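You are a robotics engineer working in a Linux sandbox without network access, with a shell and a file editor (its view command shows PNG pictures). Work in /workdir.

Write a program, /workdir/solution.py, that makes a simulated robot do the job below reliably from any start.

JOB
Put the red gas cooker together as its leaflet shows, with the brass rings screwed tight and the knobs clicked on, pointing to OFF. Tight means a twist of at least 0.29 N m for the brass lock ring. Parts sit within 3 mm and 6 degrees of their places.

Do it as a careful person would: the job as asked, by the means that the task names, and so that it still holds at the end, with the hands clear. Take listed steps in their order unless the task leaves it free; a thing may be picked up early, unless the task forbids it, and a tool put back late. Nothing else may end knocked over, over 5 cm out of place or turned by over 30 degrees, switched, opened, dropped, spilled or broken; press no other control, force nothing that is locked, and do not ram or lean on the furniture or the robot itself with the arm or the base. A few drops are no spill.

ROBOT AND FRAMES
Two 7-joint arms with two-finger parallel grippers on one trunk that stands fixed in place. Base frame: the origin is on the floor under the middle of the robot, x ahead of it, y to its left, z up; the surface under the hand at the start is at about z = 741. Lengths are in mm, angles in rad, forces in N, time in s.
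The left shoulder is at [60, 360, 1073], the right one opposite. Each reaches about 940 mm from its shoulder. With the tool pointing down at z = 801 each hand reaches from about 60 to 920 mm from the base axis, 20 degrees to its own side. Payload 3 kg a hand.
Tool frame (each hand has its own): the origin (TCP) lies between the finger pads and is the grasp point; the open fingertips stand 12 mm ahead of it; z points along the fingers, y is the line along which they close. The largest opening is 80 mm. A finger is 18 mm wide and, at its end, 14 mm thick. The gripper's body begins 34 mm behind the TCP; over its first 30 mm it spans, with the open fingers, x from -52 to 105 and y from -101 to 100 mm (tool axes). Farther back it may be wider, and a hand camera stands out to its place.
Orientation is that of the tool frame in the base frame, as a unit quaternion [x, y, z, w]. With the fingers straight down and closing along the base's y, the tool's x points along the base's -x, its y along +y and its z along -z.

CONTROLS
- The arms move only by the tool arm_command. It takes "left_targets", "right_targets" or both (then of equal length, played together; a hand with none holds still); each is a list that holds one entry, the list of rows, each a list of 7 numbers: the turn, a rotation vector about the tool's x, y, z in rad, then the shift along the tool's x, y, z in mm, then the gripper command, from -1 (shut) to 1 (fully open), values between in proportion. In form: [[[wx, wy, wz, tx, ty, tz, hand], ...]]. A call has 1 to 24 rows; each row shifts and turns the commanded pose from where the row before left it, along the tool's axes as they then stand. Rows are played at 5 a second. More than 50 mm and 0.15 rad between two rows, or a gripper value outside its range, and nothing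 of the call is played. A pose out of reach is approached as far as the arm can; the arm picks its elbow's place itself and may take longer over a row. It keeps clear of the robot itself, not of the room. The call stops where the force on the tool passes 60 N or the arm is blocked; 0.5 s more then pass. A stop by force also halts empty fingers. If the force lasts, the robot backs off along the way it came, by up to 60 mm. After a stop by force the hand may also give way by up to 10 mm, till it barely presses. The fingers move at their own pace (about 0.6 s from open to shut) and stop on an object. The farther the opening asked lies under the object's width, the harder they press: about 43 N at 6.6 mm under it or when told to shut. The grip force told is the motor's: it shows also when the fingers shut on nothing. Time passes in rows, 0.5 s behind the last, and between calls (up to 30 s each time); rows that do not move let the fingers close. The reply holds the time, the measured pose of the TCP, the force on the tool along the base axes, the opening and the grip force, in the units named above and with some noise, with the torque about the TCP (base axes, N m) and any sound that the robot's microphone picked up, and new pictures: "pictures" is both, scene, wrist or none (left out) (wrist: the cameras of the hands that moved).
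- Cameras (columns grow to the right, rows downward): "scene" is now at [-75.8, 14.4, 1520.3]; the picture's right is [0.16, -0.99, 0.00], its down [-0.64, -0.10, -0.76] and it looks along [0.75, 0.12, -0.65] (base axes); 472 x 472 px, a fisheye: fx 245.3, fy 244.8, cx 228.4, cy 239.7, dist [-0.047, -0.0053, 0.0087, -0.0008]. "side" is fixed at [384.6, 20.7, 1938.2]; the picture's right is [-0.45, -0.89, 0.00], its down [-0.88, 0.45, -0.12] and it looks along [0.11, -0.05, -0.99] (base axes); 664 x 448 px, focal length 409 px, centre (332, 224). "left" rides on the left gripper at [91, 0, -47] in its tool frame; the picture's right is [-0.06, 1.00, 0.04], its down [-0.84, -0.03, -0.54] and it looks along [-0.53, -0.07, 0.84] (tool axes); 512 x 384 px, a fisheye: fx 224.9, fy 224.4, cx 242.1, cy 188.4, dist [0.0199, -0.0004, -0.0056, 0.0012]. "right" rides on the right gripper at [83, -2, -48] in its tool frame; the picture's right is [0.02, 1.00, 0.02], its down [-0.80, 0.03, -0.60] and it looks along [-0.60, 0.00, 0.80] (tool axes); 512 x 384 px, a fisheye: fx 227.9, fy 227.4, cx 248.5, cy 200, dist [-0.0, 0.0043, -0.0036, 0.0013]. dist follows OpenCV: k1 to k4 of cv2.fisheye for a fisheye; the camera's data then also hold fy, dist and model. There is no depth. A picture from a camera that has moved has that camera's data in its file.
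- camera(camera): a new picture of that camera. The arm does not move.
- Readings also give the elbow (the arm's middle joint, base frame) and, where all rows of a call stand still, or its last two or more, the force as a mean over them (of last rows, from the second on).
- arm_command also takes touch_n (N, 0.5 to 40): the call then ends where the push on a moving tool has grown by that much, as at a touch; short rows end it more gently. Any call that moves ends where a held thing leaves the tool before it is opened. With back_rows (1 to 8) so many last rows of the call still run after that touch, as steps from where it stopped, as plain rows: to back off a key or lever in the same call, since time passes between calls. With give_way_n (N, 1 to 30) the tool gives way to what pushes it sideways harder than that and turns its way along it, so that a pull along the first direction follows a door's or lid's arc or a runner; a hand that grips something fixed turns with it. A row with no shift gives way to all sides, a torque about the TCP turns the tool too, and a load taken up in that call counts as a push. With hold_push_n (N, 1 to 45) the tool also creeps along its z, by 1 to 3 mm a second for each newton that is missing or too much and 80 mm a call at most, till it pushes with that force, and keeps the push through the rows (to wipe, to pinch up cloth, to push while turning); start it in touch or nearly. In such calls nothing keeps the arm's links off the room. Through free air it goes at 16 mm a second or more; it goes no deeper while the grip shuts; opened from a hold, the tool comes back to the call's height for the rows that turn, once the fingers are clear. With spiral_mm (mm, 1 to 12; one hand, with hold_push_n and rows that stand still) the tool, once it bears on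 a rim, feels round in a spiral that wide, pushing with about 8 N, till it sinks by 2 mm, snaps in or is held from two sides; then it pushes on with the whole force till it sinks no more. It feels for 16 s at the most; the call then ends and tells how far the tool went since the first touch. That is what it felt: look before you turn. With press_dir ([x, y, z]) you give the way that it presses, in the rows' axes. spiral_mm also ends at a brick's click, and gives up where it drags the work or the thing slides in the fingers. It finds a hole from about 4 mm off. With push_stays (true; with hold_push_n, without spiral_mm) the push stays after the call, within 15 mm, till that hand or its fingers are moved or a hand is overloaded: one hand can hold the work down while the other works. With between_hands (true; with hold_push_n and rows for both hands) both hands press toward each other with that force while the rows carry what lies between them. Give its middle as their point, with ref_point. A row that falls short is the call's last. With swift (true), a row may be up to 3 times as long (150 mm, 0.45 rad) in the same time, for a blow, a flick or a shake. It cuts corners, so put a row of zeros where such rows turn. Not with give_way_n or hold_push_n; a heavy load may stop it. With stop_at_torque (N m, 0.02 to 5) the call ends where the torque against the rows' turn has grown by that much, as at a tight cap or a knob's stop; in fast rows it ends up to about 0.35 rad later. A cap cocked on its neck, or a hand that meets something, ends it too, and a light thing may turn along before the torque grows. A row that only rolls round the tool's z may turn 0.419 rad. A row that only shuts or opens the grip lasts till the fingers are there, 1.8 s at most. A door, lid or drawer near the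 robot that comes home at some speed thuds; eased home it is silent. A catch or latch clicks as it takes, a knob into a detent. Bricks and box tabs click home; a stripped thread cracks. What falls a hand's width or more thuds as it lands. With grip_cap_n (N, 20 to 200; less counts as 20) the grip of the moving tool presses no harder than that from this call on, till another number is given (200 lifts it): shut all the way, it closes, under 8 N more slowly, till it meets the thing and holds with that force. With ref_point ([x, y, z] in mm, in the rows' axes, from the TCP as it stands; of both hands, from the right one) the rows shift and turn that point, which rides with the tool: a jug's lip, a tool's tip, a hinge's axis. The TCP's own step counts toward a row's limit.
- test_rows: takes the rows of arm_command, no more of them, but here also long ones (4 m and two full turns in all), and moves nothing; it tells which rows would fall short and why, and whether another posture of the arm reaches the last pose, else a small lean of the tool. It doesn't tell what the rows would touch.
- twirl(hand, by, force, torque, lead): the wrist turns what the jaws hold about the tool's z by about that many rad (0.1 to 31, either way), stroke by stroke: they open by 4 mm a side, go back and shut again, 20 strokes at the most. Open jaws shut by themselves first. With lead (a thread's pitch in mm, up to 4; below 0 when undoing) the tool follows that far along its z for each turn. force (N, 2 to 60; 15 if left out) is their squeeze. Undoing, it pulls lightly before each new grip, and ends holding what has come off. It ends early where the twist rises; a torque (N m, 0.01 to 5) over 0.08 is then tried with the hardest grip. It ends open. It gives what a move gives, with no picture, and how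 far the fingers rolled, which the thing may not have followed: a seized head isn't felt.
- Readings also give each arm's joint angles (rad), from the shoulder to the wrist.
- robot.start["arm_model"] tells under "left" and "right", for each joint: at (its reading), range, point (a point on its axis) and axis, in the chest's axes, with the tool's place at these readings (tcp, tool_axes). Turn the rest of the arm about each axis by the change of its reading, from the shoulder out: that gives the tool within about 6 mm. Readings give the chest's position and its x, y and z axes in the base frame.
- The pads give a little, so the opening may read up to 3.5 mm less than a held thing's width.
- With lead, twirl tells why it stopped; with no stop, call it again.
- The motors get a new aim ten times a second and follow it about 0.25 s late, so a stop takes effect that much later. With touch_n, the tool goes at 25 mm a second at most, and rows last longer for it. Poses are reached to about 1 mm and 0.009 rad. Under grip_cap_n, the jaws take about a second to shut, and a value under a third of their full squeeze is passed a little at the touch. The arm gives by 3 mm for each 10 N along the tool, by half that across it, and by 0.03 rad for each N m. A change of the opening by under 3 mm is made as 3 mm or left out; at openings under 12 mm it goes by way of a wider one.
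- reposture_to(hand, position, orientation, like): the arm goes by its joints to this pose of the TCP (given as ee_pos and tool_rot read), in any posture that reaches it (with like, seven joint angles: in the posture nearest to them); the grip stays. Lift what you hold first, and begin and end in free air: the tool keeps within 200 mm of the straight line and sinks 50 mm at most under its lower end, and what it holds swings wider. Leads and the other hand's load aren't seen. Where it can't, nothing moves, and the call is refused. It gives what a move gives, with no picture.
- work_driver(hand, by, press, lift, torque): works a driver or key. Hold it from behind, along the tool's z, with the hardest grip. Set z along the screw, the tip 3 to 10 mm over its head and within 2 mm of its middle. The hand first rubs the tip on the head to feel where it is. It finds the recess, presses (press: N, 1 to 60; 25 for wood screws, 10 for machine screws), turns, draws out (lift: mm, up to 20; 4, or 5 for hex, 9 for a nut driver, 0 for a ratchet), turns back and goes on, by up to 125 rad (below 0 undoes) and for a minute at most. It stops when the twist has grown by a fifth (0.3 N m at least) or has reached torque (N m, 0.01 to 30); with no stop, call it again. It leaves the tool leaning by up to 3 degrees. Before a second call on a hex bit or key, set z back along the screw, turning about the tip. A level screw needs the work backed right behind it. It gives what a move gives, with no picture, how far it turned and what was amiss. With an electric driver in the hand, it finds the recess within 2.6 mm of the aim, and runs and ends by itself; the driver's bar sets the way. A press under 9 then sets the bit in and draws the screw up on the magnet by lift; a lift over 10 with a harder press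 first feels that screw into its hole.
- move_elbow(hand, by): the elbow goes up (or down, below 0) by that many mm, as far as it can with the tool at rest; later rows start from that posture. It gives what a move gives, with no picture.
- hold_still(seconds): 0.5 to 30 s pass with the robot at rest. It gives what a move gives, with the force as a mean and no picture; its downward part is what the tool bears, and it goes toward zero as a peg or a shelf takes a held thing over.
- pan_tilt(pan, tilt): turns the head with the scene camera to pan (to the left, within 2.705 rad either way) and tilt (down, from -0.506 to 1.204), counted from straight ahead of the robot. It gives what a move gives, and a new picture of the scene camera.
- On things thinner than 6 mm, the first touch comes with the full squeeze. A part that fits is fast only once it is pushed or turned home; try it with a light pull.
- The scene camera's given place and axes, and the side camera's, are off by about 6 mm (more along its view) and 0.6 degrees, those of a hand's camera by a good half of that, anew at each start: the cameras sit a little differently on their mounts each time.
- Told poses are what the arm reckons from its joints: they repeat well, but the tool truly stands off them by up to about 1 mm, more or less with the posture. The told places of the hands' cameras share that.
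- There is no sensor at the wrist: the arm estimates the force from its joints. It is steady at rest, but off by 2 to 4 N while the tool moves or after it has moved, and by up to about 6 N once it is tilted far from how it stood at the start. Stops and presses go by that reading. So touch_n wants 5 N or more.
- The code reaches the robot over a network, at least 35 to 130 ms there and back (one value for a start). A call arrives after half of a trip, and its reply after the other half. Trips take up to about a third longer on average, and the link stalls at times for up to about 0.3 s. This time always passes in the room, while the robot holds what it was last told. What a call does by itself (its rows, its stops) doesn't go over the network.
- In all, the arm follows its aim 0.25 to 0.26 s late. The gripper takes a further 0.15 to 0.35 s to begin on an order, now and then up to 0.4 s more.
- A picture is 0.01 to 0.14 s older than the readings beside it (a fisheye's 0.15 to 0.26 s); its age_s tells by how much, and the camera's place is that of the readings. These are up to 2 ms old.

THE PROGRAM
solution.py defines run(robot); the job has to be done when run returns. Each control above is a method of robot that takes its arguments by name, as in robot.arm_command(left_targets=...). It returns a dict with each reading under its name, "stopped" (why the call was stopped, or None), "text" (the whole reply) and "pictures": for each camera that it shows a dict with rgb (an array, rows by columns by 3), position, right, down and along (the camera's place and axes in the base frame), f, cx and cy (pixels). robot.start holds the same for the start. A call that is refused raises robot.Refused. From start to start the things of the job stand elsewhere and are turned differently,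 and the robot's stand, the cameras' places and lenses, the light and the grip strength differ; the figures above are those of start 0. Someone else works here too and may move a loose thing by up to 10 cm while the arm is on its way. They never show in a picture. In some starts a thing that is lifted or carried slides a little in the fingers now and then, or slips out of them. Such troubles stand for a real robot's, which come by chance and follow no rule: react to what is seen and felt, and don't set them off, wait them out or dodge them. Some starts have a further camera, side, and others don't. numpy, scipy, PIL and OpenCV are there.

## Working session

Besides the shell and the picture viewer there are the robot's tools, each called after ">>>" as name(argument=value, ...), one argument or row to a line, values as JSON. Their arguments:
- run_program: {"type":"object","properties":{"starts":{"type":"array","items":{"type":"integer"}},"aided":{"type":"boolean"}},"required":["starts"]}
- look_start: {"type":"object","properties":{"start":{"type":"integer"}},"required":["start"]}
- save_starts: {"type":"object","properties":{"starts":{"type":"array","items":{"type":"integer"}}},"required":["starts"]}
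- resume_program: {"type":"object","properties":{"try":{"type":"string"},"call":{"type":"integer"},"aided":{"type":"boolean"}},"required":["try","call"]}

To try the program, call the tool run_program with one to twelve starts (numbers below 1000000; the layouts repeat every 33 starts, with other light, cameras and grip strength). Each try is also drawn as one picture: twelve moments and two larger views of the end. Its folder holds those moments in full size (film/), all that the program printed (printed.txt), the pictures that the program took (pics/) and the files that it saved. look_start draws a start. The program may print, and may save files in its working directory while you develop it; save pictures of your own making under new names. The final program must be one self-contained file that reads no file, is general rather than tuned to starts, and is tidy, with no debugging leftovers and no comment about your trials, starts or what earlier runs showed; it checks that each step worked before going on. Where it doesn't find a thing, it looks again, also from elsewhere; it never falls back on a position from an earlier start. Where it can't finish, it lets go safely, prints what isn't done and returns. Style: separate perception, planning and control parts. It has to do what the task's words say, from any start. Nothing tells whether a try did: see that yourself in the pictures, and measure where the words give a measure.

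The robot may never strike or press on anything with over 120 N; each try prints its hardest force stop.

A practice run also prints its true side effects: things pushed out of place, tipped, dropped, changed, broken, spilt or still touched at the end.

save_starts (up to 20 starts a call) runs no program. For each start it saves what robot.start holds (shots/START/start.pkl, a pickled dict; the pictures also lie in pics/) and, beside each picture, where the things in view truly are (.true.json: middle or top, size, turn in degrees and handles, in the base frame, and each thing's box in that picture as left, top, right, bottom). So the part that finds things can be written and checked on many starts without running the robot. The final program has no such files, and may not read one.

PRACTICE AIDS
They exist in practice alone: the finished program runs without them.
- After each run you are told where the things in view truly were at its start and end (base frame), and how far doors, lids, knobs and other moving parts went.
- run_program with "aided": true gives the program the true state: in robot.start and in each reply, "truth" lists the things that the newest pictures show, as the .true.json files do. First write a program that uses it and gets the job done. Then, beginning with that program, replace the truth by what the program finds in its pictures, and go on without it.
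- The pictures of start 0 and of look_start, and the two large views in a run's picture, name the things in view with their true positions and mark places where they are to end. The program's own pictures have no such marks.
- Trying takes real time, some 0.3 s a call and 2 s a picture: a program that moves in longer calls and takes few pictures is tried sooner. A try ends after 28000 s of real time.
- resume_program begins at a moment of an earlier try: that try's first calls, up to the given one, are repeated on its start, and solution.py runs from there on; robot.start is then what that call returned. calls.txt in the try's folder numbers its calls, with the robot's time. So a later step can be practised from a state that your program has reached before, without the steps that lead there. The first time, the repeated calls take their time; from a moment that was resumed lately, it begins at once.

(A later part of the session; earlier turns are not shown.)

>>> run_program(
  starts=[111,112,113,114,115,116,117,118,119,120],
  aided=true,
)

```text
start 111: the program ran to its end; ended at 2205 s after 1146 calls; force stops 0; side effects: none; picture: runs/031_start111/film.png
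truly, at the start (base frame, mm): gas cooker middle [782.0, -53.0, 792.0], turned -96.0 degrees; drip bowl middle [599.0, 224.0, 756.0], turned 94.0 degrees; large flame spreader middle [502.0, -197.0, 760.0], turned -125.0 degrees; large burner cover middle [405.0, -194.0, 755.0], turned 73.0 degrees; round pot stand middle [881.0, 284.0, 780.0], turned -1.0 degrees; drip bowl middle [623.0, -345.0, 756.0], turned 99.0 degrees; small flame spreader middle [557.0, -78.0, 760.0], turned 55.0 degrees; small burner cover middle [624.0, -51.0, 755.0], turned -52.0 degrees; round pot stand middle [768.0, -378.0, 780.0], turned -91.0 degrees; brass lock ring middle [604.0, 128.0, 756.0], turned 49.0 degrees; cooker knob middle [454.0, 50.0, 762.0], turned -93.0 degrees; brass lock ring middle [573.0, -170.0, 756.0], turned 91.0 degrees; cooker knob middle [664.0, 342.0, 762.0], turned -24.0 degrees; wooden crank grip middle [568.0, 437.0, 769.0], turned 69.0 degrees; brass dome middle [706.0, 384.0, 757.0], turned 91.0 degrees; nylon spacer middle [671.0, 468.0, 758.0], turned -58.0 degrees
truly, at the end (base frame, mm): gas cooker middle [782.0, -53.0, 792.0], turned -96.0 degrees; drip bowl middle [813.0, 44.0, 811.0], turned -84.0 degrees; large flame spreader middle [812.0, 45.0, 837.0], turned 20.0 degrees; large burner cover middle [617.0, -11.0, 755.0], turned 57.0 degrees; round pot stand middle [881.0, 284.0, 780.0], turned -1.0 degrees; drip bowl middle [793.0, -135.0, 811.0], turned 97.0 degrees; small flame spreader middle [793.0, -134.0, 837.0], turned -171.0 degrees; small burner cover middle [594.0, -61.0, 755.0], turned -52.0 degrees; round pot stand middle [775.0, -410.0, 780.0], turned -88.0 degrees; brass lock ring middle [812.0, 44.0, 814.0], turned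 -91.0 degrees; cooker knob middle [454.0, 50.0, 762.0], turned -93.0 degrees; brass lock ring middle [793.0, -134.0, 814.0], turned -151.0 degrees; cooker knob middle [664.0, 342.0, 762.0], turned -24.0 degrees; wooden crank grip middle [568.0, 437.0, 769.0], turned 69.0 degrees; nylon spacer middle [671.0, 468.0, 758.0], turned -58.0 degrees; brass dome middle [706.0, 384.0, 757.0], turned 91.0 degrees
 down
TROUBLE the large burner cover lies upside down
TROUBLE the large burner cover lies upside down
TROUBLE the large burner cover lies upside down
TROUBLE the large burner cover lies upside down
TROUBLE the large burner cover lies upside down
TROUBLE the large burner cover lies upside down
TROUBLE the large burner cover lies upside down
TROUBLE the large burner cover lies upside down
Not done: large burner cover (left), small burner cover (right), knob (left), knob (right), pot stand (left),

start 112: the program ran to its end; ended at 2503 s after 1319 calls; force stops 0; side effects: none; picture: runs/031_start112/film.png
truly, at the start (base frame, mm): gas cooker middle [759.0, -54.0, 787.0], turned -97.0 degrees; drip bowl middle [723.0, 261.0, 752.0], turned 88.0 degrees; large flame spreader middle [580.0, -395.0, 756.0], turned 138.0 degrees; large burner cover middle [583.0, -153.0, 751.0], turned 25.0 degrees; round pot stand middle [867.0, 269.0, 776.0], turned -96.0 degrees; drip bowl middle [461.0, -261.0, 752.0], turned -169.0 degrees; small flame spreader middle [552.0, -301.0, 756.0], turned -157.0 degrees; small burner cover middle [514.0, -127.0, 751.0], turned -79.0 degrees; round pot stand middle [830.0, -358.0, 776.0], turned 10.0 degrees; brass lock ring middle [484.0, 63.0, 752.0], turned 44.0 degrees; cooker knob middle [449.0, 217.0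, 758.0], turned 60.0 degrees; brass lock ring middle [521.0, 175.0, 752.0], turned 96.0 degrees; cooker knob middle [587.0, 190.0, 758.0], turned -132.0 degrees; thumb nut middle [722.0, 403.0, 752.0], turned 50.0 degrees; wooden crank grip middle [624.0, 517.0, 764.0], turned 92.0 degrees; brass dome middle [678.0, 511.0, 754.0], turned 57.0 degrees
truly, at the end (base frame, mm): gas cooker middle [758.0, -54.0, 787.0], turned -97.0 degrees; drip bowl middle [789.0, 39.0, 806.0], turned 98.0 degrees; large flame spreader middle [764.0, 22.0, 827.0], turned 143.0 degrees; large burner cover middle [575.0, 5.0, 751.0], turned 92.0 degrees; round pot stand middle [867.0, 269.0, 776.0], turned -96.0 degrees; drip bowl middle [768.0, -132.0, 806.0], turned -16.0 degrees; small flame spreader middle [768.0, -132.0, 830.0], turned -14.0 degrees; small burner cover middle [768.0, -131.0, 841.0], turned 55.0 degrees; round pot stand middle [830.0, -358.0, 776.0], turned 10.0 degrees; brass lock ring middle [768.0, -132.0, 809.0], turned -130.0 degrees; cooker knob middle [449.0, 217.0, 758.0], turned 60.0 degrees; brass lock ring middle [788.0, 39.0, 809.0], turned 125.0 degrees; cooker knob middle [587.0, 190.0, 758.0], turned -132.0 degrees; wooden crank grip middle [624.0, 517.0, 764.0], turned 92.0 degrees; nylon spacer middle [630.0, 574.0, 754.0], turned -63.0 degrees; brass dome middle [678.0, 511.0, 754.0], turned 57.0 degrees
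r stopped 12 mm over its seat
TROUBLE a part slipped out of the left hand
TROUBLE the large burner cover stopped 12 mm over its seat
TROUBLE the large burner cover stopped 12 mm over its seat
TROUBLE a part slipped out of the right hand
TROUBLE the large burner cover stopped 12 mm over its seat
TROUBLE the large burner cover stopped 12 mm over its seat
TROUBLE a part slipped out of the right hand
Not done: large burner cover (left), knob (left), knob (right), pot stand (left), pot stand (right)

start 113: the program ran to its end; ended at 2129 s after 1112 calls; force stops 0; side effects: none; picture: runs/031_start113/film.png
truly, at the start (base frame, mm): gas cooker middle [748.0, -16.0, 789.0], turned -88.0 degrees; drip bowl middle [560.0, 329.0, 752.0], turned 99.0 degrees; large flame spreader middle [503.0, 87.0, 757.0], turned 162.0 degrees; large burner cover middle [551.0, -215.0, 751.0], turned 13.0 degrees; round pot stand middle [795.0, 307.0, 778.0], turned -103.0 degrees; drip bowl middle [549.0, -347.0, 752.0], turned -95.0 degrees; small flame spreader middle [446.0, -30.0, 757.0], turned 118.0 degrees; small burner cover middle [583.0, 33.0, 751.0], turned 95.0 degrees; round pot stand middle [754.0, -318.0, 778.0], turned -106.0 degrees; brass lock ring middle [532.0, -91.0, 752.0], turned -120.0 degrees; cooker knob middle [543.0, 199.0, 759.0], turned 84.0 degrees; brass lock ring middle [468.0, -176.0, 752.0], turned -50.0 degrees; cooker knob middle [620.0, 235.0, 759.0], turned -53.0 degrees; brass dome middle [625.0, 444.0, 754.0], turned 83.0 degrees
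truly, at the end (base frame, mm): gas cooker middle [780.0, -15.0, 789.0], turned -97.0 degrees; drip bowl middle [814.0, 86.0, 810.0], turned 83.0 degrees; large flame spreader middle [813.0, 86.0, 837.0], turned 0.0 degrees; large burner cover middle [813.0, 87.0, 849.0], turned 111.0 degrees; round pot stand middle [814.0, 86.0, 836.0], turned -97.0 degrees; drip bowl middle [791.0, -101.0, 810.0], turned 35.0 degrees; small flame spreader middle [791.0, -100.0, 837.0], turned -163.0 degrees; small burner cover middle [791.0, -100.0, 849.0], turned -92.0 degrees; round pot stand middle [792.0, -100.0, 836.0], turned -97.0 degrees; brass lock ring middle [813.0, 86.0, 813.0], turned 56.0 degrees; cooker knob middle [700.0, -37.0, 820.0], turned -97.0 degrees; brass lock ring middle [791.0, -100.0, 813.0], turned -136.0 degrees; cooker knob middle [710.0, 46.0, 820.0], turned -97.0 degrees; wooden crank grip middle [514.0, 515.0, 766.0], turned 97.0 degrees; brass dome middle [625.0, 444.0, 754.0], turned 83.0 degrees; nylon spacer middle [614.0, 573.0, 755.0], turned -121.0 degrees
TROUBLE the fingers missed the drip bowl
TROUBLE dropped drip bowl
TROUBLE dropped drip bowl
TROUBLE dropped lock ring
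TROUBLE dropped lock ring
TROUBLE the cooker is not where it was
TROUBLE dropped large flame spreader
TROUBLE dropped small flame spreader
TROUBLE dropped large burner cover
TROUBLE dropped large burner cover
TROUBLE dropped knob
TROUBLE a part slipped out of the left hand
TROUBLE dropped pot stand
TROUBLE dropped pot stand
The cooker is put together.

start 114: the program ran to its end; ended at 2038 s after 1059 calls; force stops 0; side effects: none; picture: runs/031_start114/film.png
truly, at the start (base frame, mm): gas cooker middle [765.0, 67.0, 791.0], turned -86.0 degrees; drip bowl middle [406.0, 309.0, 752.0], turned -102.0 degrees; large flame spreader middle [605.0, 171.0, 757.0], turned -35.0 degrees; large burner cover middle [507.0, 62.0, 751.0], turned 101.0 degrees; round pot stand middle [830.0, 382.0, 779.0], turned -77.0 degrees; drip bowl middle [611.0, -253.0, 752.0], turned 102.0 degrees; small flame spreader middle [579.0, 252.0, 757.0], turned 57.0 degrees; small burner cover middle [569.0, -89.0, 751.0], turned -91.0 degrees; round pot stand middle [829.0, -267.0, 779.0], turned 171.0 degrees; brass lock ring middle [609.0, 23.0, 752.0], turned -8.0 degrees; cooker knob middle [645.0, 388.0, 759.0], turned -137.0 degrees; brass lock ring middle [445.0, -92.0, 752.0], turned -164.0 degrees; cooker knob middle [482.0, -163.0, 759.0], turned -172.0 degrees; wooden crank grip middle [494.0, 533.0, 766.0], turned 116.0 degrees
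truly, at the end (base frame, mm): gas cooker middle [766.0, 67.0, 791.0], turned -86.0 degrees; drip bowl middle [795.0, -17.0, 812.0], turned 127.0 degrees; large flame spreader middle [780.0, 175.0, 840.0], turned -41.0 degrees; large burner cover middle [780.0, 175.0, 852.0], turned -11.0 degrees; round pot stand middle [781.0, 175.0, 839.0], turned 4.0 degrees; drip bowl middle [781.0, 175.0, 812.0], turned -124.0 degrees; small flame spreader middle [794.0, -17.0, 840.0], turned 17.0 degrees; small burner cover middle [795.0, -18.0, 852.0], turned -107.0 degrees; round pot stand middle [795.0, -17.0, 839.0], turned -176.0 degrees; brass lock ring middle [794.0, -17.0, 816.0], turned 49.0 degrees; cooker knob middle [683.0, 115.0, 823.0], turned -86.0 degrees; brass lock ring middle [780.0, 176.0, 816.0], turned 134.0 degrees; cooker knob middle [689.0, 29.0, 823.0], turned -86.0 degrees; wooden crank grip middle [494.0, 533.0, 766.0], turned 116.0 degrees; brass dome middle [556.0, 562.0, 754.0], turned 54.0 degrees; nylon spacer middle [553.0, 632.0, 755.0], turned -54.0 degrees
TROUBLE dropped drip bowl
TROUBLE the fingers missed the drip bowl
TROUBLE dropped drip bowl
TROUBLE dropped lock ring
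TROUBLE dropped lock ring
TROUBLE dropped small flame spreader
TROUBLE dropped small burner cover
TROUBLE dropped small burner cover
TROUBLE dropped knob
TROUBLE dropped knob
TROUBLE dropped pot stand
TROUBLE dropped pot stand
TROUBLE the pot stand stopped 12 mm over its seat
The cooker is put together.

start 115: the program ran to its end; ended at 1938 s after 986 calls; force stops 0; side effects: none; picture: runs/031_start115/film.png
truly, at the start (base frame, mm): gas cooker middle [752.0, -55.0, 789.0], turned -90.0 degrees; drip bowl middle [622.0, 299.0, 751.0], turned -76.0 degrees; large flame spreader middle [422.0, -120.0, 756.0], turned -2.0 degrees; large burner cover middle [587.0, -14.0, 750.0], turned 86.0 degrees; round pot stand middle [840.0, 278.0, 777.0], turned -168.0 degrees; drip bowl middle [561.0, -382.0, 751.0], turned 97.0 degrees; small flame spreader middle [499.0, -11.0, 756.0], turned -98.0 degrees; small burner cover middle [561.0, -98.0, 750.0], turned 101.0 degrees; round pot stand middle [781.0, -381.0, 777.0], turned -86.0 degrees; brass lock ring middle [431.0, -264.0, 751.0], turned -5.0 degrees; cooker knob middle [416.0, 32.0, 758.0], turned 49.0 degrees; brass lock ring middle [561.0, -275.0, 751.0], turned 5.0 degrees; cooker knob middle [593.0, 98.0, 758.0], turned 170.0 degrees; brass dome middle [614.0, 400.0, 752.0], turned 62.0 degrees; thumb nut middle [688.0, 403.0, 751.0], turned 52.0 degrees; wooden crank grip middle [532.0, 417.0, 763.0], turned 86.0 degrees
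truly, at the end (base frame, mm): gas cooker middle [752.0, -55.0, 789.0], turned -90.0 degrees; drip bowl middle [774.0, -139.0, 810.0], turned 146.0 degrees; large flame spreader middle [771.0, 49.0, 837.0], turned -105.0 degrees; large burner cover middle [772.0, 50.0, 849.0], turned -89.0 degrees; round pot stand middle [771.0, 50.0, 836.0], turned -180.0 degrees; drip bowl middle [772.0, 50.0, 810.0], turned 164.0 degrees; small flame spreader middle [773.0, -139.0, 837.0], turned 42.0 degrees; small burner cover middle [773.0, -138.0, 849.0], turned 111.0 degrees; round pot stand middle [773.0, -140.0, 836.0], turned 0.0 degrees; brass lock ring middle [772.0, 50.0, 813.0], turned -78.0 degrees; cooker knob middle [674.0, -87.0, 820.0], turned -90.0 degrees; brass lock ring middle [774.0, -139.0, 813.0], turned 164.0 degrees; cooker knob middle [674.0, -3.0, 822.0], turned -94.0 degrees; wooden crank grip middle [532.0, 417.0, 763.0], turned 86.0 degrees; brass dome middle [614.0, 400.0, 752.0], turned 62.0 degrees; nylon spacer middle [631.0, 547.0, 753.0], turned -65.0 degrees
TROUBLE dropped drip bowl
TROUBLE dropped drip bowl
TROUBLE dropped lock ring
TROUBLE dropped lock ring
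TROUBLE dropped large flame spreader
TROUBLE dropped large flame spreader
TROUBLE dropped large burner cover
TROUBLE the fingers missed the large burner cover
TROUBLE dropped large burner cover
TROUBLE dropped knob
TROUBLE the knob does not show on its seat
TROUBLE dropped knob
TROUBLE dropped pot stand
TROUBLE dropped pot stand
The cooker is put together.

start 116: the program ran to its end; ended at 1990 s after 1027 calls; force stops 0; side effects: none; picture: runs/031_start116/film.png
truly, at the start (base frame, mm): gas cooker middle [758.0, -154.0, 789.0], turned -96.0 degrees; drip bowl middle [707.0, 197.0, 752.0], turned 109.0 degrees; large flame spreader middle [380.0, -90.0, 757.0], turned 106.0 degrees; large burner cover middle [546.0, 80.0, 751.0], turned -3.0 degrees; round pot stand middle [885.0, 185.0, 777.0], turned -107.0 degrees; drip bowl middle [528.0, -442.0, 752.0], turned -82.0 degrees; small flame spreader middle [533.0, -94.0, 757.0], turned 165.0 degrees; small burner cover middle [624.0, -83.0, 751.0], turned 83.0 degrees; round pot stand middle [723.0, -474.0, 777.0], turned 122.0 degrees; brass lock ring middle [563.0, -34.0, 752.0], turned -41.0 degrees; cooker knob middle [480.0, 14.0, 759.0], turned -31.0 degrees; brass lock ring middle [487.0, -201.0, 752.0], turned -151.0 degrees; cooker knob middle [556.0, -286.0, 759.0], turned 58.0 degrees; brass dome middle [615.0, 342.0, 754.0], turned 136.0 degrees; thumb nut middle [730.0, 361.0, 753.0], turned 78.0 degrees; nylon spacer middle [682.0, 391.0, 755.0], turned -113.0 degrees
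truly, at the end (base frame, mm): gas cooker middle [758.0, -155.0, 789.0], turned -95.0 degrees; drip bowl middle [789.0, -55.0, 810.0], turned 141.0 degrees; large flame spreader middle [789.0, -55.0, 836.0], turned -137.0 degrees; large burner cover middle [789.0, -55.0, 848.0], turned -19.0 degrees; round pot stand middle [789.0, -55.0, 835.0], turned -95.0 degrees; drip bowl middle [771.0, -238.0, 810.0], turned 63.0 degrees; small flame spreader middle [771.0, -238.0, 836.0], turned 75.0 degrees; small burner cover middle [770.0, -238.0, 848.0], turned 77.0 degrees; round pot stand middle [771.0, -238.0, 835.0], turned 175.0 degrees; brass lock ring middle [771.0, -238.0, 813.0], turned -98.0 degrees; cooker knob middle [680.0, -178.0, 820.0], turned -96.0 degrees; brass lock ring middle [788.0, -55.0, 813.0], turned 176.0 degrees; cooker knob middle [687.0, -96.0, 820.0], turned -95.0 degrees; wooden crank grip middle [600.0, 447.0, 765.0], turned 43.0 degrees; brass dome middle [615.0, 342.0, 754.0], turned 136.0 degrees; spice catcher middle [605.0, 658.0, 764.0], turned -40.0 degrees
LE dropped drip bowl
TROUBLE dropped drip bowl
TROUBLE dropped lock ring
TROUBLE dropped lock ring
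TROUBLE a part slipped out of the right hand
TROUBLE dropped large flame spreader
TROUBLE dropped small flame spreader
TROUBLE a part slipped out of the right hand
TROUBLE dropped small burner cover
TROUBLE a part slipped out of the right hand
TROUBLE dropped small burner cover
TROUBLE dropped knob
TROUBLE dropped knob
TROUBLE dropped pot stand
TROUBLE dropped pot stand
The cooker is put together.

start 117: the program ran to its end; ended at 2366 s after 1268 calls; force stops 0; side effects: cooker trivet0 was dropped, not set down; picture: runs/031_start117/film.png
truly, at the start (base frame, mm): gas cooker middle [832.0, -79.0, 792.0], turned -96.0 degrees; drip bowl middle [655.0, 296.0, 754.0], turned 102.0 degrees; large flame spreader middle [636.0, -90.0, 759.0], turned 95.0 degrees; large burner cover middle [684.0, 115.0, 753.0], turned -147.0 degrees; round pot stand middle [846.0, 224.0, 780.0], turned -22.0 degrees; drip bowl middle [585.0, -355.0, 754.0], turned -147.0 degrees; small flame spreader middle [590.0, 106.0, 759.0], turned 78.0 degrees; small burner cover middle [480.0, -119.0, 753.0], turned -126.0 degrees; round pot stand middle [798.0, -393.0, 780.0], turned -93.0 degrees; brass lock ring middle [626.0, 186.0, 754.0], turned 155.0 degrees; cooker knob middle [681.0, 0.0, 761.0], turned -54.0 degrees; brass lock ring middle [561.0, -71.0, 754.0], turned -9.0 degrees; cooker knob middle [676.0, -204.0, 761.0], turned 90.0 degrees; wooden crank grip middle [632.0, 425.0, 766.0], turned 75.0 degrees; brass dome middle [702.0, 388.0, 755.0], turned 46.0 degrees
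truly, at the end (base frame, mm): gas cooker middle [834.0, -82.0, 792.0], turned -97.0 degrees; drip bowl middle [868.0, 21.0, 813.0], turned -24.0 degrees; large flame spreader middle [867.0, 21.0, 840.0], turned -111.0 degrees; large burner cover middle [868.0, 22.0, 853.0], turned -173.0 degrees; round pot stand middle [867.0, 21.0, 839.0], turned -7.0 degrees; drip bowl middle [846.0, -168.0, 813.0], turned -7.0 degrees; small flame spreader middle [846.0, -168.0, 840.0], turned 82.0 degrees; small burner cover middle [846.0, -167.0, 853.0], turned -38.0 degrees; round pot stand middle [846.0, -168.0, 839.0], turned -96.0 degrees; brass lock ring middle [845.0, -168.0, 817.0], turned 145.0 degrees; cooker knob middle [753.0, -104.0, 825.0], turned -98.0 degrees; brass lock ring middle [867.0, 21.0, 817.0], turned 118.0 degrees; cooker knob middle [763.0, -20.0, 824.0], turned -97.0 degrees; wooden crank grip middle [632.0, 425.0, 766.0], turned 75.0 degrees; brass dome middle [702.0, 388.0, 755.0], turned 46.0 degrees; nylon spacer middle [719.0, 517.0, 756.0], turned -72.0 degrees
over the small burner cover
TROUBLE the fingers met something over the small burner cover
TROUBLE the fingers met something over the small burner cover
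TROUBLE the fingers met something over the small burner cover
TROUBLE the fingers met something over the small burner cover
TROUBLE a part slipped out of the right hand
TROUBLE no hand can take the small burner cover
TROUBLE dropped small burner cover
TROUBLE dropped knob
TROUBLE dropped knob
TROUBLE dropped pot stand
The cooker is put together.

start 118: the program ran to its end; ended at 2128 s after 1091 calls; force stops 0; side effects: none; picture: runs/031_start118/film.png
truly, at the start (base frame, mm): gas cooker middle [808.0, 120.0, 776.0], turned -85.0 degrees; drip bowl middle [727.0, 502.0, 741.0], turned 66.0 degrees; large flame spreader middle [460.0, -10.0, 745.0], turned 156.0 degrees; large burner cover middle [597.0, 153.0, 740.0], turned -28.0 degrees; round pot stand middle [933.0, 426.0, 765.0], turned 29.0 degrees; drip bowl middle [706.0, -168.0, 741.0], turned 98.0 degrees; small flame spreader middle [661.0, 140.0, 745.0], turned -95.0 degrees; small burner cover middle [495.0, 283.0, 740.0], turned -66.0 degrees; round pot stand middle [860.0, -210.0, 765.0], turned -95.0 degrees; brass lock ring middle [591.0, 321.0, 741.0], turned -63.0 degrees; cooker knob middle [564.0, 28.0, 747.0], turned 13.0 degrees; brass lock ring middle [537.0, -118.0, 741.0], turned -151.0 degrees; cooker knob middle [479.0, 86.0, 747.0], turned 137.0 degrees; brass dome middle [581.0, 559.0, 743.0], turned 125.0 degrees; wooden crank grip middle [506.0, 583.0, 755.0], turned 87.0 degrees; thumb nut middle [651.0, 594.0, 742.0], turned 130.0 degrees
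truly, at the end (base frame, mm): gas cooker middle [808.0, 120.0, 776.0], turned -85.0 degrees; drip bowl middle [819.0, 216.0, 795.0], turned 29.0 degrees; large flame spreader middle [819.0, 217.0, 819.0], turned 156.0 degrees; large burner cover middle [819.0, 218.0, 830.0], turned -131.0 degrees; round pot stand middle [818.0, 485.0, 765.0], turned -5.0 degrees; drip bowl middle [833.0, 46.0, 795.0], turned 100.0 degrees; small flame spreader middle [833.0, 45.0, 819.0], turned 120.0 degrees; small burner cover middle [833.0, 45.0, 830.0], turned 175.0 degrees; round pot stand middle [833.0, 45.0, 818.0], turned -85.0 degrees; brass lock ring middle [834.0, 45.0, 798.0], turned -58.0 degrees; cooker knob middle [733.0, 161.0, 804.0], turned -85.0 degrees; brass lock ring middle [819.0, 217.0, 798.0], turned 41.0 degrees; cooker knob middle [740.0, 85.0, 804.0], turned -85.0 degrees; wooden crank grip middle [506.0, 583.0, 755.0], turned 87.0 degrees; brass dome middle [581.0, 559.0, 743.0], turned 125.0 degrees; thumb nut middle [651.0, 594.0, 742.0], turned 130.0 degrees
TROUBLE dropped drip bowl
TROUBLE dropped drip bowl
TROUBLE dropped lock ring
TROUBLE dropped lock ring
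TROUBLE dropped small flame spreader
TROUBLE dropped small burner cover
TROUBLE dropped large burner cover
TROUBLE dropped knob
TROUBLE dropped knob
TROUBLE dropped pot stand
TROUBLE dropped pot stand
TROUBLE the pot stand was not found
TROUBLE the pot stand was not found
The cooker is put together.

start 119: the program ran to its end; ended at 3082 s after 1405 calls; force stops 0; side effects: none; picture: runs/031_start119/film.png
truly, at the start (base frame, mm): gas cooker middle [775.0, 20.0, 787.0], turned -91.0 degrees; drip bowl middle [501.0, 383.0, 753.0], turned -170.0 degrees; large flame spreader middle [610.0, 10.0, 757.0], turned -178.0 degrees; large burner cover middle [580.0, 230.0, 752.0], turned 150.0 degrees; round pot stand middle [845.0, 338.0, 776.0], turned 23.0 degrees; drip bowl middle [547.0, -259.0, 753.0], turned 79.0 degrees; small flame spreader middle [585.0, -79.0, 757.0], turned 175.0 degrees; small burner cover middle [539.0, -21.0, 752.0], turned 12.0 degrees; round pot stand middle [751.0, -255.0, 776.0], turned -178.0 degrees; brass lock ring middle [437.0, 7.0, 753.0], turned 14.0 degrees; cooker knob middle [609.0, 79.0, 759.0], turned -120.0 degrees; brass lock ring middle [430.0, 81.0, 753.0], turned 66.0 degrees; cooker knob middle [724.0, 313.0, 759.0], turned -161.0 degrees; brass dome middle [658.0, 449.0, 755.0], turned 60.0 degrees; wooden crank grip middle [583.0, 564.0, 766.0], turned 123.0 degrees; nylon spacer middle [656.0, 557.0, 756.0], turned -132.0 degrees
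truly, at the end (base frame, mm): gas cooker middle [779.0, 14.0, 787.0], turned -91.0 degrees; drip bowl middle [797.0, -63.0, 807.0], turned -26.0 degrees; large flame spreader middle [463.0, 79.0, 757.0], turned -15.0 degrees; large burner cover middle [711.0, 103.0, 806.0], turned 69.0 degrees; round pot stand middle [801.0, 110.0, 830.0], turned 179.0 degrees; drip bowl middle [802.0, 111.0, 807.0], turned 88.0 degrees; small flame spreader middle [797.0, -63.0, 831.0], turned -83.0 degrees; small burner cover middle [797.0, -63.0, 843.0], turned -78.0 degrees; round pot stand middle [796.0, -63.0, 830.0], turned -91.0 degrees; brass lock ring middle [797.0, -63.0, 810.0], turned -162.0 degrees; cooker knob middle [587.0, 82.0, 759.0], turned -109.0 degrees; brass lock ring middle [801.0, 111.0, 810.0], turned -138.0 degrees; cooker knob middle [729.0, 217.0, 761.0], turned -120.0 degrees; wooden crank grip middle [583.0, 564.0, 766.0], turned 123.0 degrees; brass dome middle [658.0, 449.0, 755.0], turned 60.0 degrees; thumb nut middle [733.0, 528.0, 754.0], turned 133.0 degrees
ped lock ring
TROUBLE dropped lock ring
TROUBLE dropped large flame spreader
TROUBLE dropped large flame spreader
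TROUBLE dropped small burner cover
TROUBLE dropped large burner cover
TROUBLE the large burner cover was not found
TROUBLE the large burner cover does not show on its seat
TROUBLE the large burner cover was not found
TROUBLE dropped knob
TROUBLE no hand can take the knob
TROUBLE no hand can take the knob
TROUBLE dropped pot stand
TROUBLE dropped pot stand
The cooker is put together.

start 120: the program ran to its end; ended at 2095 s after 1088 calls; force stops 0; side effects: none; picture: runs/031_start120/film.png
truly, at the start (base frame, mm): gas cooker middle [792.0, -33.0, 789.0], turned -91.0 degrees; drip bowl middle [585.0, 351.0, 750.0], turned -74.0 degrees; large flame spreader middle [619.0, -162.0, 755.0], turned 142.0 degrees; large burner cover middle [741.0, 285.0, 749.0], turned 95.0 degrees; round pot stand middle [897.0, 304.0, 776.0], turned -79.0 degrees; drip bowl middle [676.0, -321.0, 750.0], turned 67.0 degrees; small flame spreader middle [570.0, 1.0, 755.0], turned -18.0 degrees; small burner cover middle [399.0, 98.0, 749.0], turned -15.0 degrees; round pot stand middle [844.0, -338.0, 776.0], turned -84.0 degrees; brass lock ring middle [646.0, 19.0, 750.0], turned -113.0 degrees; cooker knob middle [641.0, -85.0, 757.0], turned 162.0 degrees; brass lock ring middle [525.0, -64.0, 750.0], turned -45.0 degrees; cooker knob middle [597.0, 104.0, 757.0], turned 108.0 degrees
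truly, at the end (base frame, mm): gas cooker middle [794.0, -29.0, 789.0], turned -93.0 degrees; drip bowl middle [811.0, -116.0, 810.0], turned -125.0 degrees; large flame spreader middle [820.0, 76.0, 837.0], turned 118.0 degrees; large burner cover middle [820.0, 76.0, 850.0], turned -118.0 degrees; round pot stand middle [820.0, 76.0, 836.0], turned -93.0 degrees; drip bowl middle [821.0, 77.0, 810.0], turned 91.0 degrees; small flame spreader middle [810.0, -115.0, 837.0], turned 1.0 degrees; small burner cover middle [660.0, -54.0, 749.0], turned -14.0 degrees; round pot stand middle [811.0, -116.0, 836.0], turned -92.0 degrees; brass lock ring middle [820.0, 77.0, 813.0], turned -21.0 degrees; cooker knob middle [713.0, -57.0, 820.0], turned -91.0 degrees; brass lock ring middle [811.0, -115.0, 813.0], turned 65.0 degrees; cooker knob middle [718.0, 28.0, 820.0], turned -93.0 degrees; wooden crank grip middle [545.0, 502.0, 761.0], turned 108.0 degrees; nylon spacer middle [659.0, 589.0, 752.0], turned -142.0 degrees; brass dome middle [696.0, 436.0, 751.0], turned 45.0 degrees
UBLE dropped small burner cover
TROUBLE dropped small burner cover
TROUBLE no hand can take the small burner cover
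TROUBLE no hand can take the small burner cover
TROUBLE dropped knob
TROUBLE dropped knob
TROUBLE the knob does not show on its seat
TROUBLE the knob does not show on its seat
TROUBLE the knob does not show on its seat
TROUBLE the knob does not show on its seat
TROUBLE the knob does not show on its seat
TROUBLE dropped pot stand
TROUBLE dropped pot stand
The cooker is put together.
```

```bash
cd /workdir && wc -l src/*.py && cat src/f_job.py
```

```text
  112 src/a_geometry.py
  192 src/b_shapes.py
  658 src/c_perception.py
  466 src/d_planning.py
  138 src/e_control.py
  430 src/f_job.py
 1996 total
class Job:
    ATTEMPTS = 24
    # How far over its seat a part first meets what it goes onto.
    ENTRY = {"bowl": 30, "ring": 27.5, "spreader": 9.5, "cover": 6, "knob": 10, "stand": 6}
    # How far over its seat it may stop when it is lowered: a ring stops on its thread, a knob on its catch.
    STOP = {"bowl": 9, "ring": THREAD_LENGTH, "spreader": 4, "cover": 3, "knob": 6.5, "stand": 3}
    PITCH = 2.0
    # Torques in N m. The later ones of TIGHT are for pads that slip before the first is reached.
    SNUG, TIGHT = 0.36, (0.52, 0.52, 0.45, 0.4, 0.4, 0.36)
    TURNING_GRIP = 40
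    BEARING = 9.5                                 # how far under a ring the hand aims while it turns it
    KNOB_PUSH = 47
    TOO_HEAVY = 10
    LOOK_HEIGHT = 120

    def __init__(self, robot):
        self.robot = robot
        self.arms = {side: Arm(robot, side) for side in SIDES}
        self.arm = self.load = None
        self.scene = self.planner = None
        self.done = []
        self.surveys = 0
        self.unsure = False

    # ---- moving about

    def go(self, goal):
        """Takes the working hand to a pose, over everything that is in between."""
        arm = self.arm
        arm.travel(*self.planner.way_over(arm.side, arm.aim, goal, self.load) if self.planner else [goal])

    def use(self, side):
        """Makes this hand the working one; the other one goes to rest first."""
        if self.arm and self.arm.side != side:
            self.rest()
        self.arm = self.arms[side]
        return self.arm

    def rest(self):
        self.go(rest_pose(self.arm.side))
        if self.arm.elbow_aside():
            self.arm.reposture(rest_pose(self.arm.side))

    def first_reachable(self, transfers):
        """The first of the transfers that the robot confirms its arm can go through."""
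        if self.arm.wrist_flipped():
            raise Trouble(f"the {self.arm.side} wrist has flipped over")
        failed = []
        for transfer in transfers:
            ends = np.r_[transfer.pick, transfer.place, 100 * SIDES[transfer.side]]
            if len(failed) < 12 and all(np.abs(ends - other).max() > 15 for other in failed):
                way = [shifted(tool, height * UP) for tool in (transfer.pick, transfer.place) for height in (80, 0, 80)]
                if self.use(transfer.side).reaches(*way):
                    return transfer
                failed.append(ends)
        return None

    # ---- looking

    def shots_from(self, side, poses):
        shots = []
        for tool in poses:
            self.use(side).opening = 80
            self.go(tool)
            shots.append(self.arm.shot())
        return shots

    def survey(self):
        """Shots of the whole table. Each survey takes them from other places than the two before."""
        shift = SURVEY_SHIFTS[self.surveys % len(SURVEY_SHIFTS)]
        self.surveys += 1
        return [shot for side in SIDES
                for shot in self.shots_from(side, [shifted(tool, shift) for tool in survey_poses(side)])]

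    def feel_cooker(self, cooker):
        """The height of the cooker's top."""
        side, tool = feeling_pose(cooker)
        arm = self.use(side)
        arm.opening = 0
        arm.travel(shifted(tool, 140 * UP), shifted(tool, 35 * UP))
        top = cooker[2, 3] - 35 + arm.feel(shifted(tool, -35 * UP), step=3)
        arm.travel(shifted(tool, 140 * UP))
        if top < cooker[2, 3] - 32:
            raise Trouble("the cooker's top was not felt")
        return top

    def learn_scene(self):
        """Finds the cooker, measures it and the cameras' mounts, and finds the parts."""
        shots = self.survey()
        spotted = spot_cooker([View(shot) for shot in shots], ROUGH_TABLE + COOKER_HEIGHT, SIZES, COOKER_OUTLINE)
        if spotted is None:
            raise Trouble("the cooker was not found")
        cooker, size = spotted
        close = []
        for side in reversed(SIDES):
            spot = apply(cooker, [[-15, 30 * SIDES[side], 0]])[0]
            close += self.shots_from(side, look_poses(side, spot, spot[2] + 150))
            if side == feeling_pose(cooker)[0]:
                cooker[2, 3] = self.feel_cooker(cooker)
        cooker, size, mounts, quality = calibrate([View(shot) for shot in shots + close], cooker, size)
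        if quality < 0.6:
            raise Trouble("the cooker could not be measured")
        self.scene = Scene(cooker, size, mounts)
        views = [self.scene.view(shot) for shot in shots]
        self.scene.take_stock(views)
        self.scene.map_surroundings(views)
        self.planner = Planner(self.scene)

    def look_again(self, kinds):
        """Finds out anew where everything is, and searches for what is missing of these kinds."""
        scene = self.scene
        views = [scene.view(shot) for shot in self.survey()]
        scene.find_cooker(views)
        scene.take_stock(views)
        for kind in kinds:
            for spots in scene.suspects(views, kind) if scene.missing()[kind] else []:
                side = nearer_side(spots.mean(0))
                poses = look_poses(side, spots.mean(0), scene.cooker[2, 3] + self.LOOK_HEIGHT)
                if scene.identify(self.shots_from(side, poses), kind, spots):
                    break
        scene.map_surroundings(views)
        self.unsure = False

    def check_cooker(self, shot, held=None):
        if not self.scene.update_cooker(shot, held):
            raise Trouble("the cooker is not where it was")

    # ---- handling parts

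    def holding(self):
        return self.load is not None and self.arm.width() > max(self.load.grip.width - 8, 0.4)

    def sight(self, part):
        """Measures a loose part from where the hand is; if it has shifted, till two measurements agree."""
        scene = self.scene
        for _ in range(4):
            shot, expected = self.arm.shot(), scene.middle(part)
            if not scene.update_part(shot, part):
                break
            if np.linalg.norm(scene.middle(part) - expected) < 3:
                return
        scene.forget(part)
        scene.take_stock([scene.view(shot)])
        raise Trouble(f"the {part.kind.name} is not where it was")

    def pick(self, part, transfer):
        """Looks at the part from close by, takes it and lifts it a little."""
        scene, grip, arm = self.scene, transfer.grip, self.use(transfer.side)
        on_part = np.linalg.inv(part.frame) @ tool_frame(transfer.pick)
        arm.opening = max(grip.opening, 50)
        first = bowl_pinch(scene.size, grip, transfer.pick)[0] if part.kind is BOWL else transfer.pick
        self.go(shifted(first, 55 * UP))
        self.sight(part)
        goal = tool_pose(part.frame @ on_part, transfer.pick[3])
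        if tilt_of(tool_frame(goal)) < 90:
            raise Trouble(f"the {part.kind.name} lies upside down")
        way = bowl_pinch(scene.size, grip, goal) if part.kind is BOWL else [goal]
        self.grasp(part, grip, way[0])
        part.state = "held"
        self.load = Load(part, grip, np.linalg.inv(tool_frame(grip.tool)), way[0])
        if part.kind is BOWL:
            arm.move(way[1], turn=2.3)
            arm.move(way[2], step=3)
        arm.grip(0, FULL_GRIP)
        arm.move(shifted(arm.aim, 30 * UP), step=8)
        if arm.read("ft_force")[2] < -self.TOO_HEAVY:
            arm.move(way[0], step=4)
            self.load = None
            scene.doubt(part)
            raise Trouble(f"what the fingers took for the {part.kind.name} is held fast")

    def grasp(self, part, grip, tool):
        """Feels down round a part to a pose, and shuts the fingers softly."""
        scene, arm = self.scene, self.arm
        clear = apply(part.frame, corners(part.kind, scene.size))[:, 2].max() + 21 - tool[2]
        closing = tool_frame(tool)[:3, 1]
        out = (UP - closing[2] * closing) / (1 - closing[2] ** 2)
        arm.opening = grip.opening
        arm.travel(shifted(tool, (clear + 10) * out), shifted(tool, clear * out), step=8)
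        if arm.feel(shifted(tool, (clear - 3) * out), tool, step=3.5) > 4:
            scene.doubt(part)
            raise Trouble(f"the fingers met something over the {part.kind.name}")
        if arm.reply["stopped"]:
            arm.move(shifted(arm.aim, 1.5 * UP))
        arm.grip(0, SOFT_GRIP)
        if not max(grip.width - 5, 0.4) < arm.width() < grip.width + 4 + 8 * (part.kind is BOWL):
            scene.doubt(part)
            raise Trouble(f"the fingers missed the {part.kind.name}")

    def carry(self, transfer, side, height):
        """Carries the held part to a height over its seat and lines it up by sight. Gives the pose that seats it."""
        scene, arm, load, kind = self.scene, self.arm, self.load, self.load.part.kind
        turn = np.linalg.inv(scene.seat(kind, side)) @ tool_frame(transfer.place) @ load.frame
        goal = transfer.place
        self.go(shifted(goal, height * UP))
        for _ in range(3):
            shot = arm.shot()
            held = scene.held_frame(shot, kind, load.frame) if self.holding() else None
            if held is None:
                raise Trouble(f"the {kind.name} does not show in the hand")
            self.check_cooker(shot, (kind, shot.tool @ held))
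            last, goal = goal, tool_pose(scene.seat(kind, side) @ turn @ np.linalg.inv(held), goal[3])
            if np.abs(goal - last).max() < 1.5:
                break
            arm.travel(shifted(goal, (height + 5) * UP), shifted(goal, height * UP), step=10)
        return goal

    def release(self, part, grip):
        """Opens the fingers and draws them away from the part."""
        arm = self.arm
        if part.kind is BOWL:
            arm.move(shifted(arm.pose(), 4.5 * UP))
        arm.grip(grip.width + 10)
        self.load = None
        away = -25 * arm.frame()[:3, 2] if part.kind is BOWL else 25 * UP
        arm.travel(shifted(arm.aim, away), step=8)
        arm.opening = 80
        arm.travel(shifted(arm.aim, 30 * UP), step=6)

    def click_on(self):
        """Pushes the held knob down till its catch is heard."""
        arm = self.arm
        for _ in range(10):
            if "snap" in arm.heard or "click" in arm.heard:
                arm.move(shifted(arm.pose(), -2 * UP))
                return
            if arm.read("ft_force")[2] > self.KNOB_PUSH:
                break
            arm.move(shifted(arm.aim, -4 * UP), step=2)
        raise Trouble("the knob did not click on")

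    def place(self, part, side, transfer):
        """Sets the held part on its seat, lets go and checks how it sits."""
        scene, arm, kind = self.scene, self.arm, part.kind
        entry, stop = scene.size * self.ENTRY[kind.family], scene.size * self.STOP[kind.family]
        goal = self.carry(transfer, side, entry + 18)
        arm.heard = ""
        arm.travel(shifted(goal, (entry + 10) * UP), shifted(goal, (entry + 5) * UP), step=3)
        short = arm.feel(shifted(goal, (entry + 3) * UP), shifted(goal, -2 * UP)) - 2
        if stop < short < entry + 3:
            short = arm.lower(goal[2] - 2) - 2
        if stop < short < entry + 3:
            arm.feel_round()
            short = arm.lower(goal[2] - 2) - 2
        if short > stop:
            raise Trouble(f"the {kind.name} stopped {short:.0f} mm over its seat")
        if kind is KNOB:
            self.click_on()
        part.state, part.side, part.frame = "fitted", side, scene.seat(kind, side)
        self.release(part, transfer.grip)
        part.frame = part.frame @ upright([0, 0, short * (kind is RING)])

    def finish(self, part):
        """Tightens a part that lies on its seat, if it is a ring, and checks how it sits."""
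        scene, kind = self.scene, part.kind
        if kind is RING:
            self.tighten(part)
        arm = self.arm
        look = second_look(arm.side, part.frame[:3, 3], scene.cooker[2, 3] + self.LOOK_HEIGHT, arm.aim[3])
        shots = [arm.shot()] + self.shots_from(arm.side, [look])
        self.check_cooker(shots[1])
        frame = scene.frame_at_seat(shots, kind, part.side)
        if frame is None or not scene.sits_well(kind, part.side, frame):
            scene.forget(part)
            raise Trouble(f"the {kind.name} does not show on its seat")
        part.frame = frame
        self.done.append((kind, part.side))

    def reach_round(self, ring, stroke, height):
        """Sets the open fingers round a ring that stands this high over its seat. Gives their pose at the seat."""
        scene, arm = self.scene, self.arm
        arm.opening = stroke.grip.opening
        self.go(shifted(stroke.pick, 45 * UP))
        on_cooker = np.linalg.inv(scene.cooker) @ tool_frame(stroke.pick)
        self.check_cooker(arm.shot())
        tool = tool_pose(scene.cooker @ on_cooker, stroke.pick[3])
        arm.travel(shifted(tool, (height + 16) * UP), step=10)
        if arm.feel(shifted(tool, height * UP), step=4) > 4:
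            scene.doubt(ring)
            raise Trouble("the fingers met something over the lock ring")
        return tool

    def tighten(self, ring):
        """Screws a ring down, stroke by stroke, till it feels snug and a slow stroke then confirms that it is tight."""
        scene, azimuths = self.scene, {side: arm.aim[3] for side, arm in self.arms.items()}
        stroke = self.first_reachable(self.planner.strokes(ring, azimuths))
        if stroke is None:
            raise Trouble("no hand can turn the lock ring")
        arm, sweep = self.arm, stroke.pick[3] - stroke.place[3]
        height = ring.frame[2, 3] - scene.seat(RING, ring.side)[2, 3]
        first = self.reach_round(ring, stroke, height)
        snug, torques, idle = False, list(self.TIGHT), []
        while torques and height > -3 * self.PITCH:
            start = shifted(first, max(height, 0) * UP)
            arm.travel(start)
            arm.grip(0, self.TURNING_GRIP)
            if abs(arm.width() - stroke.grip.width) > 5:
                scene.doubt(ring)
                raise Trouble("the fingers missed the lock ring")
            if snug and self.turn(35, 1.5, torques.pop(0), []):
                return self.release(ring, stroke.grip)
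            angle, pace = (min(sweep, 60), 4) if height < 1.1 * self.PITCH else (sweep, 8)
            snug = not snug and self.turn(angle, pace, self.SNUG, idle)
            height += self.PITCH * (arm.aim[3] - start[3]) / 360
            ring.frame = scene.seat(RING, ring.side) @ upright([0, 0, max(height, 0)])
            arm.grip(stroke.grip.width + 10)
        raise Trouble("the lock ring does not get tight")

    def turn(self, angle, pace, torque, idle):
        """Turns the held ring clockwise, bearing on it so that the cooker does not turn along.

        Tells whether the twist reached that torque. Its reading drifts, so the list idle gathers the readings
        taken without load, and their mean counts as zero.
        """
        arm = self.arm
        arm.move(shifted(arm.aim, -self.BEARING * UP), step=3)
        idle.append(arm.twist())
        growth = torque + float(np.clip(np.mean(idle) - idle[-1], -0.2, 0.1))
        stopped = arm.move(arm.aim - [0, 0, self.PITCH * angle / 360, angle, 0, 0], turn=pace, stop_at_torque=growth)
        if stopped and "torque" not in stopped:
            raise Trouble(f"the lock ring could not be turned: {stopped}")
        if not stopped:
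            idle.append(arm.twist())
            arm.move(shifted(arm.aim, self.BEARING * UP))
        return bool(stopped)

    # ---- the job

    def fit_one(self, places):
        """Fits one of the parts that a step still lacks."""
        scene, planner = self.scene, self.planner
        if self.unsure or any(scene.missing()[kind] for kind, _ in places):
            self.look_again({kind for kind, _ in places})
        for part in scene.parts:
            if (part.kind, part.side) in places:
                return self.finish(part)
        if not any(scene.loose(kind) for kind, _ in places):
            raise Trouble(f"the {places[0][0].name} was not found")
        part, side = planner.first_move(places)
        seat = scene.seat(part.kind, side)
        steady = not (part.askew() and part.kind.barrel)
        transfer = steady and self.first_reachable(planner.transfers(part, seat))
        if transfer:
            self.pick(part, transfer)
            self.place(part, side, transfer)
            return self.finish(part)
        if steady and self.shift(part, planner.relays(part, seat)):
            return
        if part.kind.barrel and self.shift(part, planner.tumbles(part)):
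            return
        for other in planner.in_the_way(part):
            if self.shift(other, planner.relays(other, scene.seat(other.kind, scene.open_sides(other.kind)[0]))):
                return
        scene.forget(part)
        raise Trouble(f"no hand can take the {part.kind.name}")

    def shift(self, part, transfers):
        """Sets a part down elsewhere, to take it anew from there. Tells whether one of the transfers was in reach."""
        transfer = self.first_reachable(transfers)
        if not transfer:
            return False
        self.pick(part, transfer)
        self.go(shifted(transfer.place, 30 * UP))
        self.arm.feel(shifted(transfer.place, -1 * UP))
        part.state, part.frame = "loose", tool_frame(transfer.place) @ self.load.frame
        self.release(part, transfer.grip)
        if tilt_of(part.frame) > 0.5:
            self.scene.forget(part)
        return True

    def put_back(self):
        """Lowers the held part till it touches: where it was taken, if the hand can get there."""
        arm = self.arm
        with suppress(Trouble):
            arm.travel(shifted(arm.aim, 30 * UP), step=6)
            self.go(shifted(self.load.pick, 45 * UP))
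        with suppress(Trouble):
            if self.holding():
                arm.lower(self.scene.table, step=4)

    def free_hand(self):
        """After a trouble: lets go of what the working hand holds, and lifts the hand clear."""
        arm = self.arm
        if self.planner:
            self.planner.setbacks[arm.side].append(arm.pose())
        with suppress(Trouble):
            arm.move(arm.pose())
        if self.holding():
            self.put_back()
        if self.load:
            self.load.part.frame = arm.frame() @ self.load.frame
            self.scene.forget(self.load.part)
            self.load = None
        with suppress(Trouble):
            arm.grip(arm.width() + 12 * (arm.opening == 0))
            arm.move(shifted(arm.aim, np.clip(ROUGH_TABLE + 220 - arm.aim[2], 0, 50) * UP), step=8)
        if arm.wrist_flipped():
            arm.reposture(rest_pose(arm.side))

    def persist(self, action, is_done):
        """Repeats an action till its aim is reached, and tells whether it was."""
        for _ in range(self.ATTEMPTS):
            if is_done():
                break
            try:
                action()
            except Trouble as trouble:
                print(f"Trouble: {trouble}.")
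                self.free_hand()
                self.unsure = True
        return is_done()

    def open_places(self, places):
        return [place for place in places if place not in self.done]

    def assemble(self):
        for side in SIDES:
            self.use(side)
        if self.persist(self.learn_scene, lambda: self.planner is not None):
            for step in STEPS:
                if not self.persist(lambda: self.fit_one(self.open_places(step)), lambda: not self.open_places(step)):
                    break
        with suppress(Trouble):
            self.rest()
        left = [f"{kind.name} ({side})" for kind, side in self.open_places(PLACES)]
        print("Not done: " + ", ".join(left) if left else "The cooker is put together.")


def run(robot):
    Job(robot).assemble()
```

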